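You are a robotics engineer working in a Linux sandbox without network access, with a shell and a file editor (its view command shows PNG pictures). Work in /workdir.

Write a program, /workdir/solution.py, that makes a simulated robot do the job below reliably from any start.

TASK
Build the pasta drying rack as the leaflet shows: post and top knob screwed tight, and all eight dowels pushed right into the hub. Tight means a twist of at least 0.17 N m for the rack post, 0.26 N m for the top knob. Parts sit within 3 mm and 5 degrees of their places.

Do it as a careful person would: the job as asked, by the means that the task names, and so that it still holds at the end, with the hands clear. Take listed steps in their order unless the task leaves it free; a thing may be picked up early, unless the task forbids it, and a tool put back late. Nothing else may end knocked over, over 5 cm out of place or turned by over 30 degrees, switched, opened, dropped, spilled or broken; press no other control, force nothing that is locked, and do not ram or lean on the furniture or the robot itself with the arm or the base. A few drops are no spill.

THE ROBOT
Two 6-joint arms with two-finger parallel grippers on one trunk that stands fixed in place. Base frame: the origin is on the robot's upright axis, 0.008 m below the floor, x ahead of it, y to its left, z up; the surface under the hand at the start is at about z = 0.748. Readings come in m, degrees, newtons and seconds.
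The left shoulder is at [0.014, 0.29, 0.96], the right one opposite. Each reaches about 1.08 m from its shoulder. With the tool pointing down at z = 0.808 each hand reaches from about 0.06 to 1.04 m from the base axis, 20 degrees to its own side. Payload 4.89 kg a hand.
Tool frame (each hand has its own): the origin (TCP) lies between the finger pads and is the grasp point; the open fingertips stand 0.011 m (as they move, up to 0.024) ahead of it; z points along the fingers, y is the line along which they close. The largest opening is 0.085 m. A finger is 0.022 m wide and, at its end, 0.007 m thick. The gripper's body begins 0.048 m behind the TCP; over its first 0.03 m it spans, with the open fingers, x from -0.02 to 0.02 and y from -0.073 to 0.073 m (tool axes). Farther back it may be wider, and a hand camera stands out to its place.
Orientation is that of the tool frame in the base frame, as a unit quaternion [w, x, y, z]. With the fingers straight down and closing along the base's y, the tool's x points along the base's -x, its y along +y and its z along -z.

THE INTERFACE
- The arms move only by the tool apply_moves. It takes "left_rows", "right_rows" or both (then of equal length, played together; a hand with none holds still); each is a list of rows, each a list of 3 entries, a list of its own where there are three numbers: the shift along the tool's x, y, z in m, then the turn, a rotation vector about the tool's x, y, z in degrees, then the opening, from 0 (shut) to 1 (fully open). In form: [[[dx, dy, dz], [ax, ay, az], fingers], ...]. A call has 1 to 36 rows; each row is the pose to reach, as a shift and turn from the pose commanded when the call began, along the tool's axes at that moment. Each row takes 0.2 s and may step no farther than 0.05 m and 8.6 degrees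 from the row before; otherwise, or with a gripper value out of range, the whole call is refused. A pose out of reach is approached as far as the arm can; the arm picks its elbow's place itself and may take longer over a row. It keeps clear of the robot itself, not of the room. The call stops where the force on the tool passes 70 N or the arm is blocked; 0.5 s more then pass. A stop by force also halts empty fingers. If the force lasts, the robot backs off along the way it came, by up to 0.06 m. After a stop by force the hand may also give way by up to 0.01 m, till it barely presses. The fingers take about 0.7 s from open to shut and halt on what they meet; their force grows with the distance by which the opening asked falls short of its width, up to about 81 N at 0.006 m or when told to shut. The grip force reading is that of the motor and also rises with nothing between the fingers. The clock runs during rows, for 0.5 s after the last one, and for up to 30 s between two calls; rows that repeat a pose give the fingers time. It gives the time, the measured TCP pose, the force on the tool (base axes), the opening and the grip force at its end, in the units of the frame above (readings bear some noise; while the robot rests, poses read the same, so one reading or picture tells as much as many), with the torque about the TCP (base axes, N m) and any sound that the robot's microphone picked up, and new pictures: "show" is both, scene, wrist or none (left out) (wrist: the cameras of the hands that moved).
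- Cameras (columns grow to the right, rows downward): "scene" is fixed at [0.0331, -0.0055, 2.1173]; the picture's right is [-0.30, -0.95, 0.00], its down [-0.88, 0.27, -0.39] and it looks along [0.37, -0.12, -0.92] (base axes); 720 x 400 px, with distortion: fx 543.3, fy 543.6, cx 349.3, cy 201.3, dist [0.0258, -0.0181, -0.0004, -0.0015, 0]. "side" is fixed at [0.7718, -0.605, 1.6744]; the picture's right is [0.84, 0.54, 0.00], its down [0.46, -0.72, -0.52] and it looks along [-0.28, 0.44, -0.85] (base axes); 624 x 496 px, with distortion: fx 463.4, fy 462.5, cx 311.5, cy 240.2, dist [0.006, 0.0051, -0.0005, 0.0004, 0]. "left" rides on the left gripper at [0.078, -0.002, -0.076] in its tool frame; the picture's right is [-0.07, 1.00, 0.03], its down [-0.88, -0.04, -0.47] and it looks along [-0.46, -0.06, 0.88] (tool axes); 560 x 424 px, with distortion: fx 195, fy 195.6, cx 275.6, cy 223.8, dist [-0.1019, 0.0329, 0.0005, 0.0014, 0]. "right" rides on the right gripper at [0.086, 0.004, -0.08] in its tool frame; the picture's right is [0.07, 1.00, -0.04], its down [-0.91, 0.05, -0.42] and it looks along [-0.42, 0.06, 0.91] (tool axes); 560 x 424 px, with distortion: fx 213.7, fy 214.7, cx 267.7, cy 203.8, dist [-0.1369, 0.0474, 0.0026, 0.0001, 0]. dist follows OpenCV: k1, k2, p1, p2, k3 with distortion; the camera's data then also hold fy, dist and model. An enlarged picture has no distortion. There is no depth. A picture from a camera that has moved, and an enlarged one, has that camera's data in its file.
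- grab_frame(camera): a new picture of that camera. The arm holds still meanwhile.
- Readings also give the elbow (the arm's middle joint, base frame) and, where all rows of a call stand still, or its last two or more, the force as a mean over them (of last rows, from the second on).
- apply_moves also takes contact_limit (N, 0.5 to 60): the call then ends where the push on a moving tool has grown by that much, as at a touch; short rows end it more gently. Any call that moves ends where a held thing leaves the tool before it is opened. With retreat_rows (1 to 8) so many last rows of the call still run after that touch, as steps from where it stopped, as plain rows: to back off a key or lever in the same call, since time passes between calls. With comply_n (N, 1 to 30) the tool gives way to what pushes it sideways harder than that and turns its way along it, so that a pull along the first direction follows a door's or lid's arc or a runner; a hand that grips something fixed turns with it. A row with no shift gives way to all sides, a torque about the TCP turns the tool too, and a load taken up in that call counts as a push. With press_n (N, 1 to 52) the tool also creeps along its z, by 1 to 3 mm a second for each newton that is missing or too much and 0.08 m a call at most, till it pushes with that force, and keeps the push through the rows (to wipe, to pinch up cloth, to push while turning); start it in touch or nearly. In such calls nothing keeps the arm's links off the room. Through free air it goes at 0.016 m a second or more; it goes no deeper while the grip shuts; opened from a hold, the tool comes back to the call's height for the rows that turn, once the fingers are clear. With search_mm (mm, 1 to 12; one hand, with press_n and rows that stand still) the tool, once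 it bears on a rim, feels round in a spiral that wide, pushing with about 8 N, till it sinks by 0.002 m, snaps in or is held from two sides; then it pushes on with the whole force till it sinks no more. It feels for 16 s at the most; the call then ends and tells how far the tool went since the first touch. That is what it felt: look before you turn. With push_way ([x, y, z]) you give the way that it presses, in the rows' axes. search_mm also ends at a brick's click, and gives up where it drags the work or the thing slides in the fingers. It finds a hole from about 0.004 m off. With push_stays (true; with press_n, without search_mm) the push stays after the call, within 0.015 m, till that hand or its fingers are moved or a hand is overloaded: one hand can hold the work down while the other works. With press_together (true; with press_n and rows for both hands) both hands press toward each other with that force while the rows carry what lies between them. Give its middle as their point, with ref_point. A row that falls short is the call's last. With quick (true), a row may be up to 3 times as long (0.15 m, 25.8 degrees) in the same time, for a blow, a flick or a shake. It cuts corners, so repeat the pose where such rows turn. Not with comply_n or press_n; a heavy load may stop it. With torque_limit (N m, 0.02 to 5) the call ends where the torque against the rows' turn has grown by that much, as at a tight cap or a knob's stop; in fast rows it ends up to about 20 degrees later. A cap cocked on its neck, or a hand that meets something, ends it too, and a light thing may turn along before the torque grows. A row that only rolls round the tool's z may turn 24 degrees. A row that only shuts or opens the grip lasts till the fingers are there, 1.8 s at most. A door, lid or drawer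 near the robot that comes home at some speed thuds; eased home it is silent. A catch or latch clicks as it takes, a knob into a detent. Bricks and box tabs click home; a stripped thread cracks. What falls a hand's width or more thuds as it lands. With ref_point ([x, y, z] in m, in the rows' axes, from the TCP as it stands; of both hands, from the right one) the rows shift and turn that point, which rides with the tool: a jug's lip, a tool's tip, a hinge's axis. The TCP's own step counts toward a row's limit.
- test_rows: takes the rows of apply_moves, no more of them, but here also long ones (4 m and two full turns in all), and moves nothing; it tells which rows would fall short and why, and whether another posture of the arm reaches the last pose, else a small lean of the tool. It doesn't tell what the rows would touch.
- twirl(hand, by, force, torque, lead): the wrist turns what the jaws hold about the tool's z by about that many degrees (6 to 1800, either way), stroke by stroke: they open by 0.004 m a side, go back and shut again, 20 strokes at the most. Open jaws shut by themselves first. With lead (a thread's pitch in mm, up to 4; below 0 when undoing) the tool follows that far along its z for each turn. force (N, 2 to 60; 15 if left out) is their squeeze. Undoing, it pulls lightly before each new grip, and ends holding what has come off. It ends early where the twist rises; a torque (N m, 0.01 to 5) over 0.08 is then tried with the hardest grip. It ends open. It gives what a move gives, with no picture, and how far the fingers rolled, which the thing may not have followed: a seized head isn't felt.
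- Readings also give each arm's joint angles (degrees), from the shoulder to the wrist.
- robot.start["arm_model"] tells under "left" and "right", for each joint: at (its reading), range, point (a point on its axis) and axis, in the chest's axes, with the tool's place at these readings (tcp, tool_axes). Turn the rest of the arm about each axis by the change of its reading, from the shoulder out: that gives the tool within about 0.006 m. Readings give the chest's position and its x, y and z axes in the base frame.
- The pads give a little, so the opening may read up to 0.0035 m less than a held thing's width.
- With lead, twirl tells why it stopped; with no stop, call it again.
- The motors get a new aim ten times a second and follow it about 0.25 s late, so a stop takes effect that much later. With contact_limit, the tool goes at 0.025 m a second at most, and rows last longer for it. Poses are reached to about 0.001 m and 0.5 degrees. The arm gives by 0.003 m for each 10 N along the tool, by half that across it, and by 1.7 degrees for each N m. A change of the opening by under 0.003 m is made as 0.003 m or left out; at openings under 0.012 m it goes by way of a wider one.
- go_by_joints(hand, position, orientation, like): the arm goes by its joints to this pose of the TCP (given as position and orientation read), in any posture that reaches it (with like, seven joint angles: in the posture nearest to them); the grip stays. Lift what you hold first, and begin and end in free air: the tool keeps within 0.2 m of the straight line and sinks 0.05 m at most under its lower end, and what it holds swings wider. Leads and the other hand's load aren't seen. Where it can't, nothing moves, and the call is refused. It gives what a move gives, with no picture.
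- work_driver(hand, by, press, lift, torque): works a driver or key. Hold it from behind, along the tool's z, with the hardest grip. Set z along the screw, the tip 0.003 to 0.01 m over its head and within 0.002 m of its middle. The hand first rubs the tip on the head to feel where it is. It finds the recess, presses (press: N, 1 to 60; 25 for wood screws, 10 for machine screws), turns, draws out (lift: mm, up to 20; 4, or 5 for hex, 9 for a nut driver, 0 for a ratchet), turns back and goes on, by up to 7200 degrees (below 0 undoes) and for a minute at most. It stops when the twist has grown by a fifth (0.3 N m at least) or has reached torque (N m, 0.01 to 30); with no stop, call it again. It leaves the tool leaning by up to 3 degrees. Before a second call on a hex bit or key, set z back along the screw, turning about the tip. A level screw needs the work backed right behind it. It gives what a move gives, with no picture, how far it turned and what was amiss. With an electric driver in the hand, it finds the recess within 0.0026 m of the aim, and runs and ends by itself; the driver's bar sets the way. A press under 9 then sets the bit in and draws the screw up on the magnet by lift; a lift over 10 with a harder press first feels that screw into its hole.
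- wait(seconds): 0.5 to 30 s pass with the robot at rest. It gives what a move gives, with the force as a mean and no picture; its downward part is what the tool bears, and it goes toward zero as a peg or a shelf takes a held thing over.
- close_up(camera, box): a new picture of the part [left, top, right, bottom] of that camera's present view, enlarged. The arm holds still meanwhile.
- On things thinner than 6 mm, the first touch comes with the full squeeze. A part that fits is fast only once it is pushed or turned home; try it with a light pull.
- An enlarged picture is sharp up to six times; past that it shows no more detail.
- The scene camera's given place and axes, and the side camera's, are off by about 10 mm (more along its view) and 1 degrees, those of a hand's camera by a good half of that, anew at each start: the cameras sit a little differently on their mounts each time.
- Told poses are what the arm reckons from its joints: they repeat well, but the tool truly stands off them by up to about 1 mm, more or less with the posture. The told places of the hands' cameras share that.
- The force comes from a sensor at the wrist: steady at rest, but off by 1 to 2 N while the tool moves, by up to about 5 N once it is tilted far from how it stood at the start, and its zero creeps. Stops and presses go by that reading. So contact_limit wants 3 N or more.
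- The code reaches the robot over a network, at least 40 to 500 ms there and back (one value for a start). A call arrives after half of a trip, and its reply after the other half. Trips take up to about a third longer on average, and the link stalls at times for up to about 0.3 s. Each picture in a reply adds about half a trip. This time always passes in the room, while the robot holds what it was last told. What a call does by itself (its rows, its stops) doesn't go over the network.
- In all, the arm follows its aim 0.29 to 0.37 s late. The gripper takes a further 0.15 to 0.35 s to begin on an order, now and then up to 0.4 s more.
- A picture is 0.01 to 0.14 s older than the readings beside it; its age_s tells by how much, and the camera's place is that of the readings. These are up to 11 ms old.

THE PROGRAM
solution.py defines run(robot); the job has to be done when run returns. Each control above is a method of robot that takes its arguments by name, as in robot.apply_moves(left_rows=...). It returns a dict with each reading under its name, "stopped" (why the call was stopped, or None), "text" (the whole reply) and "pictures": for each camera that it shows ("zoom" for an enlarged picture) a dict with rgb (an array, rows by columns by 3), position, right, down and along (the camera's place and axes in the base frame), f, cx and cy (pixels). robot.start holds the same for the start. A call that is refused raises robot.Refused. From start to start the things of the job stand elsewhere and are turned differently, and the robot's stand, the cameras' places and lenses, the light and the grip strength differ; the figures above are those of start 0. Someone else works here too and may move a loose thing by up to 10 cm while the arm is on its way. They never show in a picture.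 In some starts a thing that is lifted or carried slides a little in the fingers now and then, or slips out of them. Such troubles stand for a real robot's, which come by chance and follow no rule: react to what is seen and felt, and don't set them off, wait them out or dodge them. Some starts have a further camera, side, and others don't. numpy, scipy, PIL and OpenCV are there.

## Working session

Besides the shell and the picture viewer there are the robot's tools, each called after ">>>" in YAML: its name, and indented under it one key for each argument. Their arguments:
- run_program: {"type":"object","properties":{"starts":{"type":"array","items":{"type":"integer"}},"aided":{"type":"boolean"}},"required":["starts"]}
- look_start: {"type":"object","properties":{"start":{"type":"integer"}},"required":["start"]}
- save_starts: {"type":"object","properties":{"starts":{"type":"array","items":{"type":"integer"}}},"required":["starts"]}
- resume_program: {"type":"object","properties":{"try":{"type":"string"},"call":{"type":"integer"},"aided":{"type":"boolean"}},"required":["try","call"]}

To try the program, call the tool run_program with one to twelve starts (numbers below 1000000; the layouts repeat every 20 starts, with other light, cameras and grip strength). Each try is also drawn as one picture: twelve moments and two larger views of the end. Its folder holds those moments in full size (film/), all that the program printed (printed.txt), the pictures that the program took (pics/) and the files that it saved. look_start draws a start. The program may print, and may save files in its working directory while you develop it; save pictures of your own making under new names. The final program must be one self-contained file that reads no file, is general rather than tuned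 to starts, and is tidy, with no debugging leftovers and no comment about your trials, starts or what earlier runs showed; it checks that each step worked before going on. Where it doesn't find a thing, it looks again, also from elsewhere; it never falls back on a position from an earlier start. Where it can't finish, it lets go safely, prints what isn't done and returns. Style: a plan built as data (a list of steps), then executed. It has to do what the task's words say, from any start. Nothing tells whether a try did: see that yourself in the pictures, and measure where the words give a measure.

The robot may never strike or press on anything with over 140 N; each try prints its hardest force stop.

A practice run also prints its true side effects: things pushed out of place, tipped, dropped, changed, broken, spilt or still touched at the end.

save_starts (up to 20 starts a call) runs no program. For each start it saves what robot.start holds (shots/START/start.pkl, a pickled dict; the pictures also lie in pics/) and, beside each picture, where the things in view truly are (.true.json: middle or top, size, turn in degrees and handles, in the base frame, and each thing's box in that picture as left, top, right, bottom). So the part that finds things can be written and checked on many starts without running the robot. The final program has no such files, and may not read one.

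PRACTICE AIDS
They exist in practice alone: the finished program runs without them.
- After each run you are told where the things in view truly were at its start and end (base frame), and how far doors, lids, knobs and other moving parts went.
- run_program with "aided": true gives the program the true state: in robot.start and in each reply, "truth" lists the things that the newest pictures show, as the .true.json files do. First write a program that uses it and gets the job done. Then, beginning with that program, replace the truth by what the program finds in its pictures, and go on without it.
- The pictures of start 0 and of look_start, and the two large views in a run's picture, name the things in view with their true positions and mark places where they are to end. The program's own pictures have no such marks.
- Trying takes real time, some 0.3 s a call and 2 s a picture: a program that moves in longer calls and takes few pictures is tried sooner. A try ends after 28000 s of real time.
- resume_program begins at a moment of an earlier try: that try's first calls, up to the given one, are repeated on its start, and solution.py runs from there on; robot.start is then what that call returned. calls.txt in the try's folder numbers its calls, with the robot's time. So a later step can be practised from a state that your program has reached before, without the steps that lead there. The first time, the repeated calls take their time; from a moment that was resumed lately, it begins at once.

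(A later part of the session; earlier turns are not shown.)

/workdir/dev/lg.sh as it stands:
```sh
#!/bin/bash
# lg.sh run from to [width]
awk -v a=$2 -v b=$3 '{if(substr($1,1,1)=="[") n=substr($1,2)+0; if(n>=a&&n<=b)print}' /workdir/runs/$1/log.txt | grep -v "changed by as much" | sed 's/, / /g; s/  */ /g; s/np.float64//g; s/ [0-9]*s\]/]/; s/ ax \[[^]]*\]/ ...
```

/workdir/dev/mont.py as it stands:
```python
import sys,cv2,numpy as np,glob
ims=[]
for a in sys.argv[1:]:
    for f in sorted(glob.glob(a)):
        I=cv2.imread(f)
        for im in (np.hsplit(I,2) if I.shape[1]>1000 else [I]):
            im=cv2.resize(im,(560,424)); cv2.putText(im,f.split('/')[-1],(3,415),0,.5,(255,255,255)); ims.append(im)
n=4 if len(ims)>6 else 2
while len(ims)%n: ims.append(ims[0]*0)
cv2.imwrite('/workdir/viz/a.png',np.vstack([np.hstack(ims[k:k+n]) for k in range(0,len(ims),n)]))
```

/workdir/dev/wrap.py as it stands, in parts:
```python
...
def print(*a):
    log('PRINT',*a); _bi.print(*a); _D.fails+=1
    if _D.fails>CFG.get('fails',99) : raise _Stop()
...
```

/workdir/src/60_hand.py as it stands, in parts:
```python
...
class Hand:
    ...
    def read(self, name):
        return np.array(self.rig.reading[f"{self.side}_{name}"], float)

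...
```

```bash
cd /workdir; dev/lg.sh 028_start112 515 665 190 | grep -v twist
```

```text
[515] == STEP 14 start the top knob on its thread real 1044
[516] TRUE foot [624 -214 753] y-112 t0 post [624 -214 888] y-147 t0 hub [624 -215 990] y164 t0 knob [599 -500 754] y-117 t0
[516] DOWELS [(0 -0.4 -0.3) (1 -0.5 0.7) (2 -0.4 -0.3) (3 0.3 -0.3) (4 -0.4 -0.3) (5 0.3 0.7) (6 -0.4 -1.3) (7 0.7 -2.3)]
[520] locate knob at [599 -500 753] sup 1.00 err [0.4 -0.1 -0.6] tilt 0 1
[520] grasp cost 0.24 right z [0. -0. -1.]
[526] fetched right w 0.0344 in_hand [0.069 0. 31.636] [0.004 0. -1. ]
[528] load knob at [680 -264 1060] sup 0.75 err [-0. -0.8 0.9] tilt 0 in_hand [0.344 -0.317 31.148] [0.078 -0.002 -0.997]
[529] rack right hub at [624 -215 991] sup 0.88 err [0.2 -0.3 0.7] tilt 0 yaw -105.4
[539] PRINT Trying to start the top knob on its thread: the knob has not caught the thread
[553] spots {'hub': [] 'post': [] 'dowel': [] 'knob': [(598 -500)]}
[553] == STEP 14 start the top knob on its thread real 1124
[554] TRUE foot [624 -214 753] y-112 t0 post [624 -214 888] y-147 t0 hub [624 -215 990] y164 t0 knob [599 -499 754] y-115 t0
[554] DOWELS [(0 -0.4 -0.3) (1 -0.5 0.7) (2 -0.4 -0.3) (3 -0.5 -0.3) (4 -0.4 -1.3) (5 0.3 0.7) (6 -0.4 -1.3) (7 -0.2 -2.3)]
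[559] locate knob at [599 -500 753] sup 1.00 err [0.3 -0.8 -0.7] tilt 0 2
[559] grasp cost 0.24 right z [0. -0. -1.]
[566] fetched right w 0.0344 in_hand [-0.292 0. 31.795] [0.008 -0. -1. ]
[568] load knob at [676 -271 1067] sup 0.77 err [-4.9 -6.7 7.5] tilt 1 in_hand [2.514 -0.537 23.378] [0.36 -0.009 -0.933]
[569] rack right hub at [624 -215 991] sup 0.89 err [0.2 -0.1 0.6] tilt 0 yaw -105.5
[573] note ['the right tool went since the first touch: [-0.0002 -0.0001 0.0]']
[576] load knob at [681 -263 1060] sup 0.74 err [-2.6 -4.2 9.5] tilt 21 in_hand [1.162 -0.218 23.15 ] [0.43 -0.02 -0.903]
[577] rack right hub at [624 -215 991] sup 0.83 err [0. -0.8 0.8] tilt 0 yaw -106.8
[583] note ['the right tool went since the first touch: [-0.0005 0.0003 0.0001]']
[586] load knob at [683 -261 1059] sup 0.75 err [-1.6 -1.7 9.1] tilt 24 in_hand [-5.646 0.027 19.267] [0.695 -0.017 -0.718]
[587] rack right hub at [624 -214 990] sup 0.91 err [0.4 0. 0.5] tilt 0 yaw -106.4
[593] note ['the right tool went since the first touch: [0.0054 -0.0055 -0.0017]']
[594] PRINT Trying to start the top knob on its thread: the knob does not go onto the hub
[608] spots {'hub': [] 'post': [] 'dowel': [] 'knob': [(596 -504)]}
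[608] == STEP 14 start the top knob on its thread real 1302
[609] TRUE foot [624 -214 753] y-112 t0 post [624 -214 888] y-147 t0 hub [625 -214 990] y163 t0 knob [602 -503 754] y-99 t79
[609] DOWELS [(0 0.2 -0.3) (1 0.2 0.7) (2 0.5 -1.3) (3 -1.1 -0.3) (4 -0.8 -1.3) (5 -0.6 -0.3) (6 -0.1 -1.3) (7 1.2 -3.3)]
[614] locate knob at [602 -504 754] sup 0.90 err [-0.2 -0.5 0.2] tilt 79 2
[614] grasp cost 0.06 right z [0. -0. -1.]
[620] fetched right w 0.0344 in_hand [15.938 0. 17.745] [-0.982 -0. -0.19 ]
[635] locate knob at [660 -530 754] sup 1.00 err [-0.6 -0.5 -0.1] tilt 0 2
[635] grasp cost 0.24 right z [0. -0. -1.]
[643] fetched right w 0.0344 in_hand [-0.341 -0. 31.634] [0.02 -0. -1. ]
[645] load knob at [682 -264 1060] sup 0.76 err [-1. -1. 0.9] tilt 1 in_hand [-0.047 -0.447 31.061] [0.08 0.001 -0.997]
[646] rack right hub at [625 -214 991] sup 0.89 err [-0.5 -0.3 0.5] tilt 0 yaw -106.5
[657] == STEP 15 screw the top knob tight real 1384
[658] TRUE foot [625 -214 753] y-112 t0 post [625 -214 888] y-147 t0 hub [625 -214 990] y163 t0 knob [625 -214 1034] y170 t0
[658] DOWELS [(0 0.2 -0.3) (1 0.2 0.7) (2 0.2 -0.3) (3 0.2 0.7) (4 -0.8 -0.3) (5 -0.6 0.7) (6 0.2 -0.3) (7 3.8 -3.3)]
[660] rack right knob at [625 -214 1034] sup 0.78 err [-0.3 -0.4 -0.1] tilt 0 yaw -106.5
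[663] stance right tilt 0 -180 150
```

```bash
cd /workdir; dev/lg.sh 028_start112 150 800 190 | grep -E "pushed|DOWELS|load dowel|STEP"; python3 dev/mont.py runs/028_start112/fits/528* runs/028_start112/fits/568* runs/028_start112/fits/576* runs/028_start112/fits/645*
```

```text
[161] == STEP 5 push dowel 1 into the hub real 283
[162] DOWELS []
[195] load dowel at [575 -92 984] sup 0.98 err [-0. 0. 0.9] tilt 90 in_hand [-81.752 1.029 69.928] [0.841 -0.011 -0.541]
[208] pushed 23.2 of 23.1 sliding 14 home True
[210] load dowel at [590 -128 984] sup 0.87 err [-0.1 0.6 1.5] tilt 91 in_hand [-82.597 0.995 69.247] [0.846 -0.01 -0.533]
[212] == STEP 6 push dowel 2 into the hub real 360
[213] DOWELS [(6 -0.3 -0.3)]
[234] load dowel at [577 -91 983] sup 0.97 err [0.1 0.9 1.1] tilt 90 in_hand [-81.434 1.078 69.876] [0.839 -0.009 -0.543]
[248] pushed 23.8 of 23.4 sliding 20 home True
[250] load dowel at [591 -128 984] sup 0.90 err [0.3 -0.1 1. ] tilt 90 in_hand [-82.305 0.963 68.771] [0.845 -0.008 -0.534]
[252] == STEP 7 push dowel 3 into the hub real 428
[253] DOWELS [(4 0.2 -0.3) (6 0.2 -1.3)]
[276] load dowel at [574 -92 985] sup 1.00 err [0.3 0. 0.6] tilt 90 in_hand [-81.716 0.382 69.937] [0.838 -0.003 -0.545]
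[291] pushed 23.2 of 23.4 sliding 16 home True
[293] load dowel at [589 -128 985] sup 0.94 err [0.4 -0. 1.3] tilt 91 in_hand [-82.37 0.556 69.298] [0.842 -0.006 -0.54 ]
[295] == STEP 8 push dowel 4 into the hub real 499
[296] DOWELS [(2 1.0 0.7) (4 0.6 -1.3) (6 -0.3 -0.3)]
[318] load dowel at [575 -91 984] sup 0.98 err [0.1 0.6 0.7] tilt 90 in_hand [-81.164 0.166 68.704] [0.841 -0.002 -0.541]
[331] pushed 23.2 of 23.4 sliding 15 home True
[333] load dowel at [590 -128 984] sup 0.87 err [0.2 0.9 1.3] tilt 90 in_hand [-81.775 0.576 68.107] [0.842 -0.007 -0.539]
[335] == STEP 9 push dowel 5 into the hub real 573
[336] DOWELS [(0 -0.3 -0.3) (2 -0.7 -0.3) (4 -0.7 -0.3) (6 0.6 -1.3)]
[369] load dowel at [510 -280 983] sup 0.93 err [-0.1 -0.2 0.6] tilt 90 in_hand [-88.256 -0.706 57.106] [0.908 0.002 -0.42 ]
[386] pushed 22.9 of 22.7 sliding 23 home True
[388] load dowel at [543 -261 984] sup 0.95 err [0.3 -0.7 0.3] tilt 89 in_hand [-87.823 -0.3 57.293] [0.907 -0. -0.42 ]
[390] == STEP 10 push dowel 6 into the hub real 692
[391] DOWELS [(0 0.3 -0.3) (2 -0.4 -0.3) (3 0.3 -0.3) (4 -0.4 -1.3) (6 -0.6 -1.3)]
[412] load dowel at [510 -281 983] sup 0.98 err [0.3 0. 0.1] tilt 90 in_hand [-87.068 0.07 58.478] [0.906 -0.002 -0.423]
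[425] pushed 22.8 of 23.0 sliding 11 home True
[427] load dowel at [543 -261 984] sup 0.93 err [0.4 -0.4 0. ] tilt 89 in_hand [-87.201 0.32 58.071] [0.907 -0.003 -0.42 ]
[429] == STEP 11 push dowel 7 into the hub real 793
[430] DOWELS [(0 0.3 -0.3) (2 -0.4 -0.3) (3 -0.5 -0.3) (4 -0.4 -1.3) (5 -0.5 -0.3) (6 -0.6 -1.3)]
[452] load dowel at [509 -281 982] sup 0.95 err [0.4 -0.8 0. ] tilt 90 in_hand [-87.479 -0.665 59.389] [0.909 0.003 -0.416]
[465] pushed 23.5 of 23.6 sliding 1 home True
[467] load dowel at [544 -261 983] sup 0.92 err [0.6 -0.1 0.1] tilt 90 in_hand [-87.422 -0.595 59.321] [0.912 0.002 -0.41 ]
[469] == STEP 12 push dowel 8 into the hub real 900
[470] DOWELS [(0 -0.4 -0.3) (2 -0.1 -0.3) (3 -0.2 0.7) (4 -0.1 -0.3) (5 -0.2 0.7) (6 -0.1 -1.3) (7 -0.2 -2.3)]
[492] load dowel at [510 -281 983] sup 0.95 err [0.6 -0.2 0.1] tilt 90 in_hand [-79.553 0.001 70.882] [0.842 -0.005 -0.539]
[508] pushed 22.4 of 23.5 sliding 17 home True
[510] load dowel at [544 -261 984] sup 0.97 err [-0.3 -0.3 0.6] tilt 89 in_hand [-79.88 -0.186 70.445] [0.845 -0.004 -0.534]
[512] == STEP 13 let go of the hub real 1041
[513] DOWELS [(0 -0.4 -0.3) (1 -0.5 0.7) (2 -0.4 -0.3) (3 0.3 -0.3) (4 -0.4 -1.3) (5 0.3 0.7) (6 -0.4 -1.3) (7 0.7 -2.3)]
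[515] == STEP 14 start the top knob on its thread real 1044
[516] DOWELS [(0 -0.4 -0.3) (1 -0.5 0.7) (2 -0.4 -0.3) (3 0.3 -0.3) (4 -0.4 -0.3) (5 0.3 0.7) (6 -0.4 -1.3) (7 0.7 -2.3)]
[553] == STEP 14 start the top knob on its thread real 1124
[554] DOWELS [(0 -0.4 -0.3) (1 -0.5 0.7) (2 -0.4 -0.3) (3 -0.5 -0.3) (4 -0.4 -1.3) (5 0.3 0.7) (6 -0.4 -1.3) (7 -0.2 -2.3)]
[608] == STEP 14 start the top knob on its thread real 1302
[609] DOWELS [(0 0.2 -0.3) (1 0.2 0.7) (2 0.5 -1.3) (3 -1.1 -0.3) (4 -0.8 -1.3) (5 -0.6 -0.3) (6 -0.1 -1.3) (7 1.2 -3.3)]
[657] == STEP 15 screw the top knob tight real 1384
[658] DOWELS [(0 0.2 -0.3) (1 0.2 0.7) (2 0.2 -0.3) (3 0.2 0.7) (4 -0.8 -0.3) (5 -0.6 0.7) (6 0.2 -0.3) (7 3.8 -3.3)]
[765] == STEP 16 take the hands away real 1604
[766] DOWELS [(0 0.0 -1.3) (1 -0.5 0.7) (2 -0.3 -0.3) (3 -0.1 -0.3) (4 0.0 -0.3) (5 0.8 -0.3) (6 0.4 -0.3) (7 4.0 -3.3)]
```

View /workdir/viz/a.png

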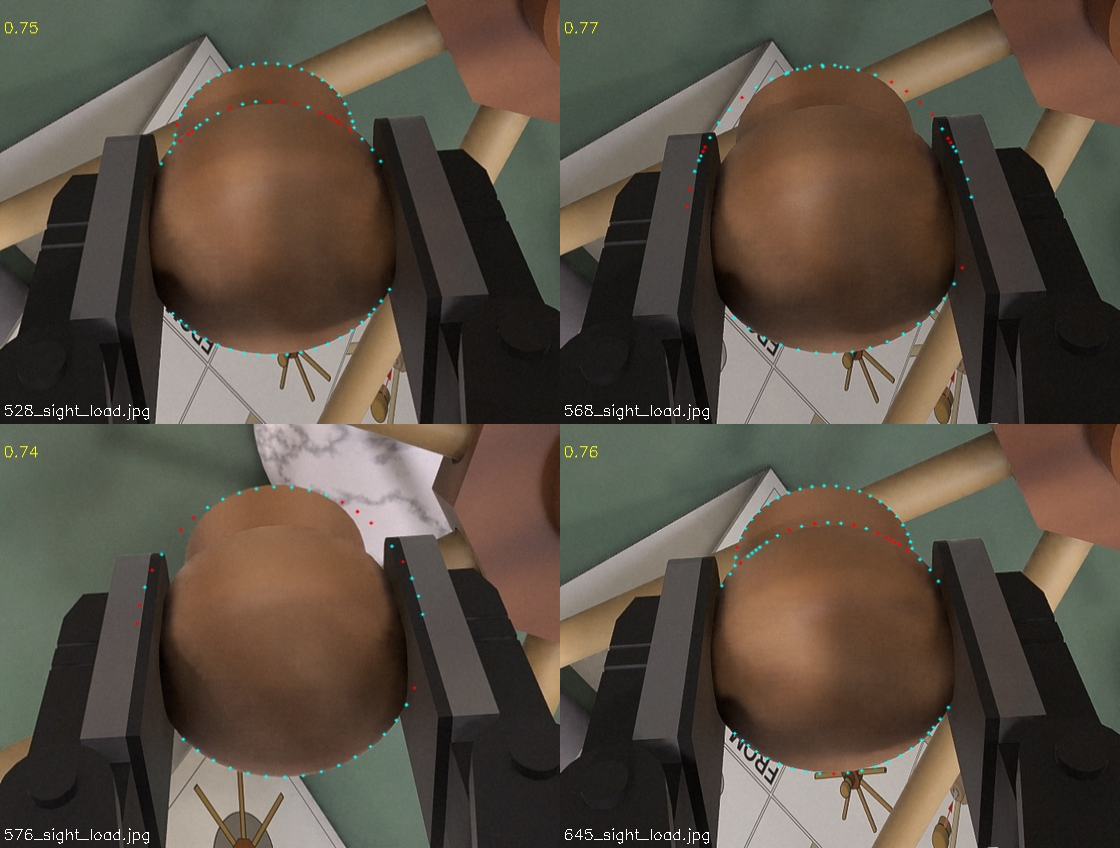

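```bash
cd /workdir; grep -h "pushed" runs/02[1-8]*/log.txt | grep True | awk '{print $8}' | sort -n | uniq -c | tr '\n' ' '; echo; sed -n 450,468p runs/028_start112/calls.txt | tr '\n' ';'; ls runs/028_start112 runs/028_start112/state; cat dev/e_upset.py; for r in 023_start107 028_start114 028_start108; do grep -h pushed runs/$r/log.txt | awk '{printf "%s ",$8}'; echo; done
```

```text
      2 0       8 1       1 2       1 6       4 7       4 8       8 9       6 10      14 11       9 12       2 13       1 14       3 15       2 16       3 17       2 18       4 19       5 20       4 21       5 22       5 23       6 24       6 25       4 27       6 28       3 29       4 30       2 31       1 33       2 34       2 35       2 36       1 37       3 38       1 39       5 40 
450 846.3 s apply_moves;451 846.6 s close_up;452 847.0 s close_up;453 849.4 s apply_moves;454 850.9 s apply_moves;455 852.5 s apply_moves;456 854.0 s apply_moves;457 855.5 s apply_moves;458 857.0 s apply_moves;459 858.6 s apply_moves;460 860.1 s apply_moves;461 861.6 s apply_moves;462 863.1 s apply_moves;463 864.6 s apply_moves;464 866.1 s apply_moves;465 867.8 s apply_moves;466 868.1 s close_up;467 868.5 s close_up;468 870.8 s apply_moves;runs/028_start112:
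calls.txt
film
film.png
fits
log.txt
pics
printed.txt
room.png
solution.py
state

runs/028_start112/state:
01_35.pkl
02_52.pkl
03_73.pkl
04_143.pkl
05_162.pkl
06_213.pkl
07_253.pkl
08_296.pkl
09_336.pkl
10_391.pkl
11_430.pkl
12_470.pkl
13_513.pkl
14_516.pkl
14_554.pkl
14_609.pkl
15_658.pkl
16_766.pkl
def experiment(b,robot):
    b.survey(); b.overviews=2
    for kind in (KNOB_KIND,HUB_KIND):
        try:
            find=b.locate(kind,b.hands)
            for pretend in (180,90):
                log('PRETEND',kind.name,pretend)
                find.part=turned(find.part,find.part[:3,0]*pretend,b.along(find.part,kind.length/2))
                bf=b.best_fit
                def once(views,kind,guesses,*a,**k): del b.best_fit; return guesses[0],1
                b.best_fit=once
                find=b.set_out(find)
                for _ in range(3):
                    if find.upset: log('RIGHTING'); find=b.set_out(find)
        except Setback as e: log('ERR',e); b.free_hands()
19 25 30 30 28 28 34 35 
8 11 10 7 11 7 9 9 
20 30 30 34 23 23 29 38 38 20 0 36 36 
```

```bash
cd /workdir; for r in runs/02[1-8]*; do [ -f $r/log.txt ] && grep -q pushed $r/log.txt && (echo -n "$r: "; grep -h pushed $r/log.txt | awk '{printf "%s%s ",$8,substr($10,1,1)}'; echo; grep DOWELS $r/log.txt | tail -1 | tr -d ',' | cut -c1-170); done
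```

```text
runs/022_start100: 39T 40T 38T 40T 0F 40T 40T 40T 37T 
runs/022_start101: 10T 12T 11T 9T 10T 11T 9T 9T 13T 
runs/023_start102: 11T 10T 9T 12T 7T 6T 12T 7T 
[602 1105s] DOWELS [(0 0.2 -1.1) (1 -0.5 -2.1) (2 -0.0 -1.1) (3 0.3 -1.1) (4 -0.0 -1.1) (5 0.3 -2.1) (6 -0.0 -1.1) (7 0.3 -2.1)]
runs/023_start103: 25T 2T 24T 31T 0T 18T 1T 25T 29T 21T 35T 
[681 1081s] DOWELS [(0 0.2 -0.1) (1 -0.2 -0.1) (2 0.9 -0.1) (3 0.8 -0.1) (4 0.2 0.9) (5 -0.2 -1.1) (6 -0.5 -0.1) (7 -0.2 -1.1)]
runs/023_start104: 17T 1T 9T 12T 11T 1T 11T 12T 0T 11T 13T 
[600 1111s] DOWELS [(0 -0.2 -1.7) (1 0.0 -0.7) (2 0.6 -1.7) (3 -0.2 -0.7) (4 -0.4 -1.7) (5 -0.8 -0.7) (6 -0.2 -1.7) (7 0.0 -0.7)]
runs/023_start105: 11T 12T 11T 15T 11T 11T 17T 10T 
[642 1212s] DOWELS [(0 -0.2 -0.8) (1 0.1 -1.8) (2 0.4 -1.8) (3 0.0 -1.8) (4 -0.4 -0.8) (5 -0.9 -1.8) (6 -1.0 -0.8) (7 0.1 -2.8)]
runs/023_start107: 19T 25T 30T 30T 28T 28T 34T 35T 
[622 1080s] DOWELS [(0 -0.2 0.5) (1 -0.3 -0.5) (2 -0.9 1.5) (3 -0.3 0.5) (4 -0.3 1.5) (5 -0.3 -1.5) (6 -0.2 -0.5) (7 0.7 -1.5)]
runs/023_start113: 22T 23T 28T 29T 23T 24T 20T 33T 
[739 1401s] DOWELS [(0 -0.1 -1.6) (1 0.5 -0.6) (2 0.7 -1.6) (3 0.6 -0.6) (4 0.0 -1.6) (5 -0.4 -0.6) (6 -0.7 -1.6) (7 -0.4 -0.6)]
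runs/023_start116: 11T 1T 8T 9T 8T 12T 1T 8T 1T 12T 10T 
[659 1134s] DOWELS [(0 -0.0 -1.7) (1 0.6 -1.7) (2 -0.0 -0.7) (3 0.6 -1.7) (4 -0.8 -1.7) (5 -0.4 -2.7) (6 -0.8 -1.7) (7 -0.3 -1.7)]
runs/028_start103: 4F 2F 5F 3F 3F 2F 0F 5F 6F 2F 0F 24T 24T 23T 46F 24T 30T 1T 24T 28T 22T 36T 3F 2F 19T 
[1132 1735s] DOWELS [(0 0.6 1.0) (1 -0.7 -0.0) (2 -0.0 1.0) (3 -0.8 -1.0) (4 -0.0 1.0) (5 0.3 -1.0) (6 0.6 1.0) (7 0.1 -0.0)]
runs/028_start106: 38T 19T 27T 25T 25T 21T 22T 28T 
[593 1142s] DOWELS [(0 0.4 -0.4) (1 0.2 -1.4) (2 0.4 0.6) (3 0.2 -1.4) (4 -1.0 -0.4) (5 1.1 -0.4) (6 -0.4 0.6) (7 0.0 -1.4)]
runs/028_start108: 20T 30T 30F 34T 23F 23T 29T 38F 38T 20T 0F 36F 36T 
[746 1247s] DOWELS [(0 0.2 -1.1) (1 0.4 -0.1) (2 -0.8 -2.1) (3 -0.2 0.9) (4 -0.8 -1.1) (5 -0.5 -1.1) (6 0.2 -2.1) (7 0.9 -0.1)]
runs/028_start109: 22T 22T 18T 16T 20T 15T 12T 19T 
[638 1078s] DOWELS [(0 -0.1 -1.3) (1 -0.4 -0.3) (2 -0.1 -1.3) (3 -0.6 -1.3) (4 -0.3 -1.3) (5 -0.4 -0.3) (6 0.7 -2.3) (7 -0.4 -0.3)]
runs/028_start110: 27T 28T 21T 27T 31T 27T 25T 21T 
[654 1072s] DOWELS [(0 -0.7 -0.4) (1 -0.5 -0.4) (2 -0.7 -0.4) (3 -0.5 -0.4) (4 0.1 -0.4) (5 0.5 -1.4) (6 0.1 -1.4) (7 -0.5 -1.4)]
runs/028_start112: 14T 20T 16T 15T 23T 11T 1T 17T 
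[766 1496s] DOWELS [(0 0.0 -1.3) (1 -0.5 0.7) (2 -0.3 -0.3) (3 -0.1 -0.3) (4 0.0 -0.3) (5 0.8 -0.3) (6 0.4 -0.3) (7 4.0 -3.3)]
runs/028_start114: 8T 11T 10T 7T 11T 7T 9T 9T 
[671 1107s] DOWELS [(0 -0.2 -0.9) (1 -0.6 -0.9) (2 -0.2 -0.9) (3 -0.3 -1.9) (4 -0.2 0.1) (5 0.6 -1.9) (6 -0.2 -0.9) (7 0.6 -1.9)]
```

```bash
cd /workdir; dev/lg.sh 028_start103 425 1040 170 | grep -E "pushed|STEP|PRINT"; dev/lg.sh 028_start103 555 620 170 ; cat > solution.py <<'E'
import numpy as np
from scipy.spatial.transform import Rotation
def run(robot):
    r=robot.start; H='right'
    R=Rotation.from_quat(np.roll(r[H+'_orientation'],-1)).as_matrix(); way=np.array([-0.912,0,0.41]); W=R@way; p0=np.array(r[H+'_position'])
    def step(d):
        r=robot.apply_moves(**{H+'_rows':[[(way*d).tolist(),[0,0,0],0]]*3}); F=np.array(r[H+'_ft_force'])
        print('%.1f %.0f'%((r[H+'_position']-p0)@W*1000,-F@W),end=' | ')
    for d in [0,-.002,-.002,-.002,.002,.002,.002,.004,.004,.004,.004,-.004,-.004,-.004,-.004,-.002,-.002]: step(d)
    print()
    for d in [-.004]*6+[.002]*17: step(d)
E
```

```text
[464] pushed 6.3 of 24.2 sliding 0 home False
[489] pushed 24.4 of 24.1 sliding 24 home True
[513] pushed 21.7 of 21.7 sliding 24 home True
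[515] == STEP 6 push dowel 2 into the hub real 823
[555] pushed 24.8 of 23.5 sliding 23 home True
[592] pushed 37.7 of 23.9 sliding 46 home False
[615] pushed 23.8 of 24.1 sliding 24 home True
[619] == STEP 7 push dowel 3 into the hub real 1014
[664] pushed 24.2 of 23.3 sliding 30 home True
[684] pushed 21.2 of 21.4 sliding 1 home True
[686] == STEP 8 push dowel 4 into the hub real 1149
[721] PRINT Trying to push dowel 4 into the hub: the dowel cannot be lined up with its hole
[739] == STEP 8 push dowel 4 into the hub real 1266
[789] pushed 24.2 of 23.3 sliding 24 home True
[793] == STEP 9 push dowel 5 into the hub real 1372
[837] pushed 25.1 of 23.8 sliding 28 home True
[841] == STEP 10 push dowel 6 into the hub real 1473
[880] pushed 24.5 of 23.5 sliding 22 home True
[884] == STEP 11 push dowel 7 into the hub real 1565
[933] pushed 25.3 of 24.0 sliding 36 home True
[937] == STEP 12 push dowel 8 into the hub real 1704
[981] pushed 7.5 of 23.5 sliding 3 home False
[1005] pushed 5.1 of 23.5 sliding 2 home False
[1029] pushed 23.9 of 23.7 sliding 19 home True
[1033] == STEP 13 let go of the hub real 1897
[1036] == STEP 14 start the top knob on its thread real 1900
[555] pushed 24.8 of 23.5 sliding 23 home True
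[557] load dowel at [607 172 995] sup 0.69 err [-15.1 15.7 3.1] tilt 91 in_hand [-64.751 -0.045 59.914] [0.823 -0.007 -0.568]
[559] rack right hub at [682 88 1000] sup 0.85 err [-0.1 -0.3 -0.8] tilt 1 yaw 86.7
[562] load dowel at [604 177 991] sup 0.78 err [-3.1 3.5 1.9] tilt 88 in_hand [-77.841 0.968 70.013] [0.818 -0.012 -0.574]
[565] load dowel at [597 184 989] sup 0.81 err [0.9 -0.8 1.1] tilt 87 in_hand [-83.501 0.502 72.44 ] [0.836 -0.004 -0.548]
[568] load dowel at [592 189 990] sup 0.84 err [0.4 0.3 0. ] tilt 89 in_hand [-82.854 0.782 72.801] [0.834 -0.003 -0.552]
[592] pushed 37.7 of 23.9 sliding 46 home False
[594] load dowel at [608 170 1003] sup 0.81 err [-1.8 2.1 1.4] tilt 103 in_hand [-46.55 0.558 72.214] [0.674 -0.008 -0.739]
[596] rack right hub at [685 84 1000] sup 0.86 err [-0.3 -0.6 -0.3] tilt 2 yaw 85.8
[599] load dowel at [599 185 987] sup 0.83 err [0.5 -0.1 0.2] tilt 88 in_hand [-48.234 1.392 74.889] [0.677 -0.008 -0.736]
[615] pushed 23.8 of 24.1 sliding 24 home True
[617] load dowel at [625 157 988] sup 0.81 err [1.8 -0.1 -0.8] tilt 88 in_hand [-48.419 1.879 75.779] [0.676 -0.01 -0.737]
[619] == STEP 7 push dowel 3 into the hub real 1014
[620] TRUE foot [686 83 755] y93 t0 post [686 84 895] y6 t0 hub [685 85 1000] y-4 t2 knob [722 -200 756] y-57 t0
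[620] DOWELS [(3 -0.5 -3.0) (5 -0.5 2.0)]
```

>>> resume_program:
  try: "028_start112"
  call: 465
  aided: true

```text
start 112: the program ran to its end; ended at 930 s after 40 calls; force stops 0; side effects: rack hub is still touched; rack arm6 is still touched; picture: runs/031_start112/film.png
truly, at the start (base frame, m): marble foot middle [0.623, -0.215, 0.753], turned -111.0 degrees; rack hub middle [0.701, -0.023, 0.756], turned -84.0 degrees; drying dowel middle [0.477, 0.151, 0.76], turned -69.0 degrees; drying dowel middle [0.495, 0.114, 0.76], turned -69.0 degrees; drying dowel middle [0.513, 0.076, 0.76], turned -69.0 degrees; drying dowel middle [0.522, 0.035, 0.76], turned -69.0 degrees; drying dowel middle [0.435, -0.448, 0.76], turned -133.0 degrees; drying dowel middle [0.409, -0.48, 0.76], turned -133.0 degrees; drying dowel middle [0.376, -0.507, 0.76], turned -133.0 degrees; drying dowel middle [0.349, -0.539, 0.76], turned -133.0 degrees; rack post middle [0.437, -0.153, 0.769], turned 17.0 degrees; top knob middle [0.559, -0.349, 0.754], turned -59.0 degrees; dowel cradle middle [0.393, -0.493, 0.748], turned -133.0 degrees; spray bottle middle [0.713, 0.14, 0.872], turned 66.0 degrees; dowel cradle middle [0.502, 0.094, 0.748], turned -69.0 degrees; post cradle middle [0.431, -0.13, 0.752], turned 17.0 degrees
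truly, at the end (base frame, m): marble foot middle [0.624, -0.213, 0.753], turned -113.0 degrees; rack hub middle [0.626, -0.213, 0.991], turned -106.0 degrees; drying dowel middle [0.601, -0.302, 0.982], turned -15.0 degrees; drying dowel middle [0.715, -0.238, 0.983], turned 74.0 degrees; drying dowel middle [0.537, -0.188, 0.982], turned -106.0 degrees; drying dowel middle [0.651, -0.124, 0.982], turned 164.0 degrees; drying dowel middle [0.706, -0.167, 0.984], turned -60.0 degrees; drying dowel middle [0.58, -0.133, 0.984], turned 30.0 degrees; drying dowel middle [0.545, -0.259, 0.983], turned 120.0 degrees; drying dowel middle [0.35, -0.539, 0.76], turned -133.0 degrees; rack post middle [0.625, -0.213, 0.889], turned -148.0 degrees; top knob middle [0.599, -0.5, 0.754], turned -117.0 degrees; post cradle middle [0.431, -0.13, 0.752], turned 17.0 degrees; dowel cradle middle [0.393, -0.493, 0.748], turned -133.0 degrees; spray bottle middle [0.713, 0.14, 0.872], turned 66.0 degrees; leaflet middle [0.926, 0.011, 0.867], turned -102.0 degrees
-0.1 -1 | -2.3 -1 | -4.2 -1 | -6.4 -1 | -4.2 -1 | -1.8 -1 | -0.4 -1 | 1.3 9 | 3.6 15 | 5.8 22 | 7.6 29 | 5.8 21 | 4.0 14 | 1.9 7 | 0.2 -1 | -2.1 -1 | -4.2 -1 | 
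-8.1 -1 | -12.0 -1 | -15.9 -1 | -20.0 -1 | -23.6 -1 | -27.9 -0 | -25.3 -0 | -24.0 -0 | -22.1 -0 | -19.6 -1 | -18.4 -0 | -16.1 -0 | -13.8 -0 | -11.9 -0 | -10.5 -0 | -8.0 -0 | -5.7 -0 | -3.8 -0 | -1.4 -0 | -0.3 0 | 0.7 4 | 1.2 8 | 2.8 12 |
```

```bash
cd /workdir; cat > solution.py <<'E'
import numpy as np
from scipy.spatial.transform import Rotation
def run(robot):
    r=robot.start; H='right'
    R=Rotation.from_quat(np.roll(r[H+'_orientation'],-1)).as_matrix(); way=np.array([-0.912,0,0.41]); W=R@way; p0=np.array(r[H+'_position'])
    up=R.T@[0,0,1.]; side=np.array([0,1.,0]); tip=[-0.0874,-0.0006,0.0593]
    def go(d,turn=np.zeros(3),n=3,show=False):
        r=robot.apply_moves(**{H+'_rows':[[(d*min(k/n,1)).tolist(),(turn*min(k/n,1)).tolist(),0] for k in range(1,n+3)]},ref_point=tip); F=np.array(r[H+'_ft_force'])
        if show: print('%.1f %.0f (%.0f %.0f)'%((r[H+'_position']-p0)@W*1000,-F@W,F[2],F@R@side),end=' | ')
    go(-way*.024)
    Z=np.zeros(3)
    for name,d,t in (('up',up*.0008,Z),('down',-up*.0008,Z),('s+',side*.0008,Z),('s-',-side*.0008,Z),('p+',Z,side*1.5),('p-',Z,-side*1.5),('y+',Z,up*1.5),('y-',Z,-up*1.5),('r+',Z,way*20),('r-',Z,-way*20)):
        print(name,end=': '); go(d,t); go(way*.012,show=True); go(way*.008,show=True); go(-way*.008,show=True); go(-way*.012,show=True); go(-d,-t); print()
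E
```

```text
(no output)
```

>>> resume_program:
  try: "028_start112"
  call: 465
  aided: true

```text
start 112: the program ran to its end; ended at 986 s after 61 calls; force stops 0; side effects: rack hub is still touched; rack arm6 is still touched; picture: runs/032_start112/film.png
truly, at the start (base frame, m): marble foot middle [0.623, -0.215, 0.753], turned -111.0 degrees; rack hub middle [0.701, -0.023, 0.756], turned -84.0 degrees; drying dowel middle [0.477, 0.151, 0.76], turned -69.0 degrees; drying dowel middle [0.495, 0.114, 0.76], turned -69.0 degrees; drying dowel middle [0.513, 0.076, 0.76], turned -69.0 degrees; drying dowel middle [0.522, 0.035, 0.76], turned -69.0 degrees; drying dowel middle [0.435, -0.448, 0.76], turned -133.0 degrees; drying dowel middle [0.409, -0.48, 0.76], turned -133.0 degrees; drying dowel middle [0.376, -0.507, 0.76], turned -133.0 degrees; drying dowel middle [0.349, -0.539, 0.76], turned -133.0 degrees; rack post middle [0.437, -0.153, 0.769], turned 17.0 degrees; top knob middle [0.559, -0.349, 0.754], turned -59.0 degrees; dowel cradle middle [0.393, -0.493, 0.748], turned -133.0 degrees; spray bottle middle [0.713, 0.14, 0.872], turned 66.0 degrees; dowel cradle middle [0.502, 0.094, 0.748], turned -69.0 degrees; post cradle middle [0.431, -0.13, 0.752], turned 17.0 degrees
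truly, at the end (base frame, m): marble foot middle [0.624, -0.214, 0.753], turned -112.0 degrees; rack hub middle [0.624, -0.215, 0.99], turned -106.0 degrees; drying dowel middle [0.599, -0.304, 0.982], turned -16.0 degrees; drying dowel middle [0.713, -0.241, 0.982], turned 74.0 degrees; drying dowel middle [0.535, -0.189, 0.981], turned -106.0 degrees; drying dowel middle [0.65, -0.126, 0.982], turned 164.0 degrees; drying dowel middle [0.705, -0.17, 0.982], turned -61.0 degrees; drying dowel middle [0.579, -0.134, 0.983], turned 29.0 degrees; drying dowel middle [0.524, -0.271, 0.981], turned 119.0 degrees; drying dowel middle [0.35, -0.539, 0.76], turned -133.0 degrees; rack post middle [0.624, -0.214, 0.888], turned -147.0 degrees; top knob middle [0.599, -0.5, 0.754], turned -117.0 degrees; post cradle middle [0.431, -0.13, 0.752], turned 17.0 degrees; dowel cradle middle [0.393, -0.493, 0.748], turned -133.0 degrees; spray bottle middle [0.713, 0.14, 0.872], turned 66.0 degrees; leaflet middle [0.926, 0.011, 0.867], turned -102.0 degrees
up: -12.6 -0 (1 -0) | -3.8 -0 (1 -0) | -12.6 -1 (1 -0) | -24.6 -1 (1 0) | 
down: -12.3 -0 (1 -1) | -4.6 -0 (1 -1) | -12.1 -1 (1 -1) | -23.7 -1 (1 0) | 
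s+: -12.2 -1 (1 -1) | -4.7 0 (1 -1) | -11.8 -1 (1 -2) | -23.9 -0 (1 0) | 
s-: -12.6 -0 (1 0) | -4.6 0 (1 0) | -12.4 -1 (1 -0) | -24.5 -0 (1 -0) | 
p+: -11.2 -1 (1 0) | -3.7 -0 (1 -1) | -11.3 -0 (1 0) | -24.2 -1 (1 -0) | 
p-: -12.7 0 (1 -0) | -4.9 1 (1 -0) | -13.1 -1 (1 -1) | -24.4 -1 (1 -0) | 
y+: -12.5 -0 (1 -1) | -4.3 0 (1 -2) | -11.8 -1 (2 -1) | -24.0 -0 (1 -0) | 
y-: -11.7 -0 (1 -0) | -4.2 -0 (1 -0) | -12.1 -1 (1 -0) | -23.8 -1 (2 -0) | 
r+: -14.1 7 (2 -1) | -8.8 17 (1 -0) | -12.4 3 (0 -0) | -19.3 -18 (1 -1) | 
r-: -12.3 -0 (1 0) | -4.7 -1 (1 -1) | -11.8 -1 (1 1) | -24.3 -1 (1 1) |
```

```bash
cd /workdir; python3 - <<'E'
s=open('solution.py').read()
i=s.index("    for name,d,t")
s=s[:i]+'''    go(-way*.004)
    for a in (5,10,15,20,25,30,40,0,-10,-20,-30,-40):
        t=way*a; print(a,end=': '); go(Z,t,6); go(way*.02,n=5,show=True); go(-way*.02,n=5,show=True); go(-way*.006); go(way*.006); go(Z,-t,6); print()
'''
open('solution.py','w').write(s)
E
```

```text
(no output)
```

>>> resume_program:
  try: "028_start112"
  call: 465
  aided: true

```text
start 112: the program ran to its end; ended at 1035 s after 74 calls; force stops 0; side effects: rack hub is still touched; rack arm6 is still touched; picture: runs/033_start112/film.png
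truly, at the start (base frame, m): marble foot middle [0.623, -0.215, 0.753], turned -111.0 degrees; rack hub middle [0.701, -0.023, 0.756], turned -84.0 degrees; drying dowel middle [0.477, 0.151, 0.76], turned -69.0 degrees; drying dowel middle [0.495, 0.114, 0.76], turned -69.0 degrees; drying dowel middle [0.513, 0.076, 0.76], turned -69.0 degrees; drying dowel middle [0.522, 0.035, 0.76], turned -69.0 degrees; drying dowel middle [0.435, -0.448, 0.76], turned -133.0 degrees; drying dowel middle [0.409, -0.48, 0.76], turned -133.0 degrees; drying dowel middle [0.376, -0.507, 0.76], turned -133.0 degrees; drying dowel middle [0.349, -0.539, 0.76], turned -133.0 degrees; rack post middle [0.437, -0.153, 0.769], turned 17.0 degrees; top knob middle [0.559, -0.349, 0.754], turned -59.0 degrees; dowel cradle middle [0.393, -0.493, 0.748], turned -133.0 degrees; spray bottle middle [0.713, 0.14, 0.872], turned 66.0 degrees; dowel cradle middle [0.502, 0.094, 0.748], turned -69.0 degrees; post cradle middle [0.431, -0.13, 0.752], turned 17.0 degrees
truly, at the end (base frame, m): marble foot middle [0.624, -0.215, 0.753], turned -112.0 degrees; rack hub middle [0.624, -0.215, 0.99], turned -106.0 degrees; drying dowel middle [0.599, -0.304, 0.982], turned -16.0 degrees; drying dowel middle [0.713, -0.241, 0.981], turned 74.0 degrees; drying dowel middle [0.535, -0.189, 0.981], turned -106.0 degrees; drying dowel middle [0.65, -0.126, 0.981], turned 164.0 degrees; drying dowel middle [0.705, -0.17, 0.982], turned -61.0 degrees; drying dowel middle [0.579, -0.134, 0.983], turned 29.0 degrees; drying dowel middle [0.519, -0.274, 0.982], turned 119.0 degrees; drying dowel middle [0.35, -0.539, 0.76], turned -133.0 degrees; rack post middle [0.624, -0.215, 0.888], turned -147.0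 degrees; top knob middle [0.599, -0.5, 0.754], turned -117.0 degrees; post cradle middle [0.431, -0.13, 0.752], turned 17.0 degrees; dowel cradle middle [0.393, -0.493, 0.748], turned -133.0 degrees; spray bottle middle [0.713, 0.14, 0.872], turned 66.0 degrees; leaflet middle [0.926, 0.011, 0.867], turned -102.0 degrees
5: -11.2 11 (2 -1) | -28.4 -1 (1 0) | 
10: -11.1 11 (2 -0) | -27.9 -0 (1 0) | 
15: -10.7 12 (2 -1) | -27.8 -0 (1 -0) | 
20: -10.9 12 (3 -1) | -27.5 -0 (2 -1) | 
25: -10.8 12 (3 -1) | -28.2 0 (2 -1) | 
30: -11.0 13 (3 -0) | -27.7 0 (2 -0) | 
40: -10.9 12 (4 -1) | -27.8 0 (2 -0) | 
0: -7.9 -1 (1 -0) | -28.2 -1 (1 -0) | 
-10: -8.2 -1 (1 -0) | -28.0 -1 (1 -0) | 
-20: -8.4 -1 (1 0) | -28.1 -1 (1 1) | 
-30: -7.9 -1 (1 1) | -27.7 -1 (1 1) | 
-40: -8.2 -1 (1 1) | -28.3 -2 (1 1) |
```

```bash
cd /workdir; dev/lg.sh 028_start112 336 495 190 | grep -E "locate|grasp|fetched|note"; grep -n "locate dowel" runs/028_start112/log.txt | cut -c1-170 | tail -4; cat > solution.py <<'E'
import numpy as np
from scipy.spatial.transform import Rotation
def run(robot):
    r=robot.start; H='right'
    R=Rotation.from_quat(np.roll(r[H+'_orientation'],-1)).as_matrix(); way=np.array([-0.912,0,0.41]); W=R@way; p0=np.array(r[H+'_position'])
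    up=R.T@[0,0,1.]; side=np.array([0,1.,0]); tip=[-0.0874,-0.0006,0.0593]
    def go(d,turn=np.zeros(3),n=3,show=False,g=0):
        r=robot.apply_moves(**{H+'_rows':[[(d*min(k/n,1)).tolist(),(turn*min(k/n,1)).tolist(),g] for k in range(1,n+3)]},ref_point=tip); F=np.array(r[H+'_ft_force'])
        if show: print('%.0f %.0f'%((r[H+'_position']-p0)@W*1000,-F@W),end=' | ')
    Z=np.zeros(3)
    print('twist inside',end=': '); go(Z,way*20); go(-way*.004,show=True); go(-way*.004,show=True); go(way*.006,show=True); go(-way*.006,show=True); go(-way*.026); go(way*.006); go(Z,-way*20); print()
    for k in range(1,26):
        print(15*k,end=': '); go(Z,way*15); go(way*.026,n=5,show=True); go(-way*.002); go(Z,g=.2,n=1); go(Z,-way*15,g=.2); go(Z,n=2); go(-way*.03,n=5); go(way*.006)
E
```

```text
[356] locate dowel at [435 -449 759] sup 0.98 err [0.4 -0.7 -0.6] tilt 90 1
[356] grasp cost 0.51 right z [-0.3 0.29 -0.91]
[364] fetched right w 0.0116 in_hand [-87.888 0. 57.731] [0.907 -0. -0.422]
[401] locate dowel at [410 -480 760] sup 1.00 err [0.6 -0. -0.4] tilt 90 1
[401] grasp cost 0.40 right z [-0.43 0.15 -0.89]
[407] fetched right w 0.0116 in_hand [-86.723 0. 59.037] [0.906 -0. -0.424]
[440] locate dowel at [377 -506 760] sup 1.00 err [0.6 -0.4 -0.3] tilt 90 1
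[440] grasp cost 0.48 right z [-0.43 0.15 -0.89]
[447] fetched right w 0.0116 in_hand [-87.499 0. 59.203] [0.907 0. -0.421]
[480] locate dowel at [350 -539 760] sup 1.00 err [0. 0.3 -0.4] tilt 90 1
[480] grasp cost 0.53 right z [-0.28 0.5 -0.82]
[486] fetched right w 0.0116 in_hand [-79.618 0. 71.822] [0.839 0. -0.544]
130:[356 672s] locate dowel at [ 435 -449  759] ax [-0.727  0.686 -0.007] sup 0.98 err [ 0.4 -0.7 -0.6] true yaw -133.0 tilt 90 1
141:[401 750s] locate dowel at [ 410 -480  760] ax [-0.728  0.686 -0.005] sup 1.00 err [ 0.6 -0.  -0.4] true yaw -133.0 tilt 90 1
152:[440 820s] locate dowel at [ 377 -506  760] ax [-0.729  0.685 -0.005] sup 1.00 err [ 0.6 -0.4 -0.3] true yaw -133.0 tilt 90 1
163:[480 891s] locate dowel at [ 350 -539  760] ax [-0.729  0.685 -0.003] sup 1.00 err [ 0.   0.3 -0.4] true yaw -133.0 tilt 90 1
```

>>> resume_program:
  try: "028_start112"
  call: 465
  aided: true

```text
start 112: the program ran to its end; ended at 1297 s after 208 calls; force stops 0; side effects: rack hub is still touched; picture: runs/034_start112/film.png
truly, at the start (base frame, m): marble foot middle [0.623, -0.215, 0.753], turned -111.0 degrees; rack hub middle [0.701, -0.023, 0.756], turned -84.0 degrees; drying dowel middle [0.477, 0.151, 0.76], turned -69.0 degrees; drying dowel middle [0.495, 0.114, 0.76], turned -69.0 degrees; drying dowel middle [0.513, 0.076, 0.76], turned -69.0 degrees; drying dowel middle [0.522, 0.035, 0.76], turned -69.0 degrees; drying dowel middle [0.435, -0.448, 0.76], turned -133.0 degrees; drying dowel middle [0.409, -0.48, 0.76], turned -133.0 degrees; drying dowel middle [0.376, -0.507, 0.76], turned -133.0 degrees; drying dowel middle [0.349, -0.539, 0.76], turned -133.0 degrees; rack post middle [0.437, -0.153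, 0.769], turned 17.0 degrees; top knob middle [0.559, -0.349, 0.754], turned -59.0 degrees; dowel cradle middle [0.393, -0.493, 0.748], turned -133.0 degrees; spray bottle middle [0.713, 0.14, 0.872], turned 66.0 degrees; dowel cradle middle [0.502, 0.094, 0.748], turned -69.0 degrees; post cradle middle [0.431, -0.13, 0.752], turned 17.0 degrees
truly, at the end (base frame, m): marble foot middle [0.624, -0.216, 0.753], turned -113.0 degrees; rack hub middle [0.624, -0.215, 0.99], turned -106.0 degrees; drying dowel middle [0.598, -0.304, 0.981], turned -16.0 degrees; drying dowel middle [0.713, -0.242, 0.981], turned 74.0 degrees; drying dowel middle [0.535, -0.189, 0.981], turned -106.0 degrees; drying dowel middle [0.65, -0.126, 0.981], turned 164.0 degrees; drying dowel middle [0.705, -0.171, 0.981], turned -61.0 degrees; drying dowel middle [0.579, -0.134, 0.981], turned 29.0 degrees; drying dowel middle [0.598, -0.244, 0.764], turned 106.0 degrees; drying dowel middle [0.35, -0.539, 0.76], turned -133.0 degrees; rack post middle [0.624, -0.216, 0.888], turned -148.0 degrees; top knob middle [0.599, -0.5, 0.754], turned -117.0 degrees; post cradle middle [0.431, -0.13, 0.752], turned 17.0 degrees; dowel cradle middle [0.393, -0.493, 0.748], turned -133.0 degrees; spray bottle middle [0.713, 0.14, 0.872], turned 66.0 degrees; leaflet middle [0.926, 0.011, 0.867], turned -102.0 degrees
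twist inside: -2 -8 | -5 -14 | -1 -4 | -5 -13 | 
15: -6 15 | 30: -4 12 | 45: -4 9 | 60: -2 0 | 75: -2 0 | 90: -2 1 | 105: -3 0 | 120: -1 0 | 135: -2 0 | 150: -2 0 | 165: -2 0 | 180: -2 0 | 195: -1 0 | 210: -2 0 | 225: -2 0 | 240: -2 -0 | 255: -2 0 | 270: -1 -0 | 285: -1 0 | 300: -1 0 | 315: -1 0 | 330: -1 0 | 345: -1 0 | 360: -1 0 | 375: -1 0 |
```

View /workdir/runs/034_start112/film.png

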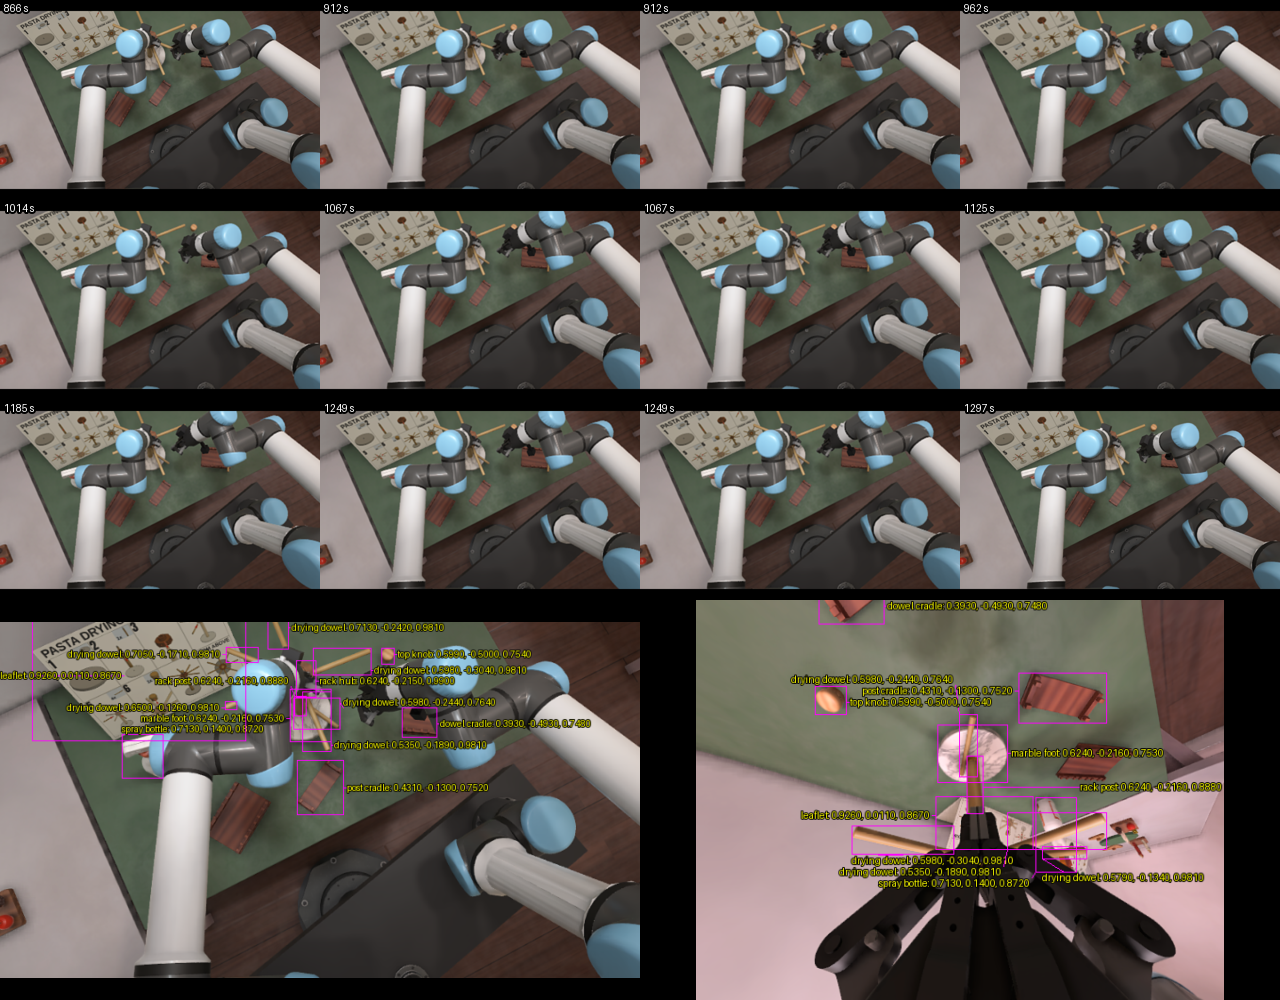

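```bash
cd /workdir; cat > solution.py <<'E'
import numpy as np
from scipy.spatial.transform import Rotation
def run(robot):
    r=robot.start; H='right'
    R=Rotation.from_quat(np.roll(r[H+'_orientation'],-1)).as_matrix(); way=np.array([-0.912,0,0.41]); W=R@way; p0=np.array(r[H+'_position'])
    tip=[-0.0874,-0.0006,0.0593]
    def go(d,turn=np.zeros(3),n=3,show=False,g=0):
        r=robot.apply_moves(**{H+'_rows':[[(d*min(k/n,1)).tolist(),(turn*min(k/n,1)).tolist(),g] for k in range(1,n+3)]},ref_point=tip); F=np.array(r[H+'_ft_force'])
        if show: print('%.0f %.0f'%((r[H+'_position']-p0)@W*1000,-F@W),end=' | ')
        if r['stopped']: print(r['stopped'])
        return r[H+'_grip_width']
    def grip(g): return robot.apply_moves(**{H+'_rows':[[[0,0,0],[0,0,0],g]]})[H+'_grip_width']
    Z=np.zeros(3)
    go(-way*.026,n=5)
    for k in range(1,19):
        print(20*k,end=': '); go(Z,way*20); go(way*.022,n=8,show=True); go(way*.012); go(-way*.008); grip(.25); go(Z,-way*20,g=.25)
        if grip(0)<.008: print('lost'); return
        go(-way*.032,n=8); go(way*.006)
E
```

```text
(no output)
```

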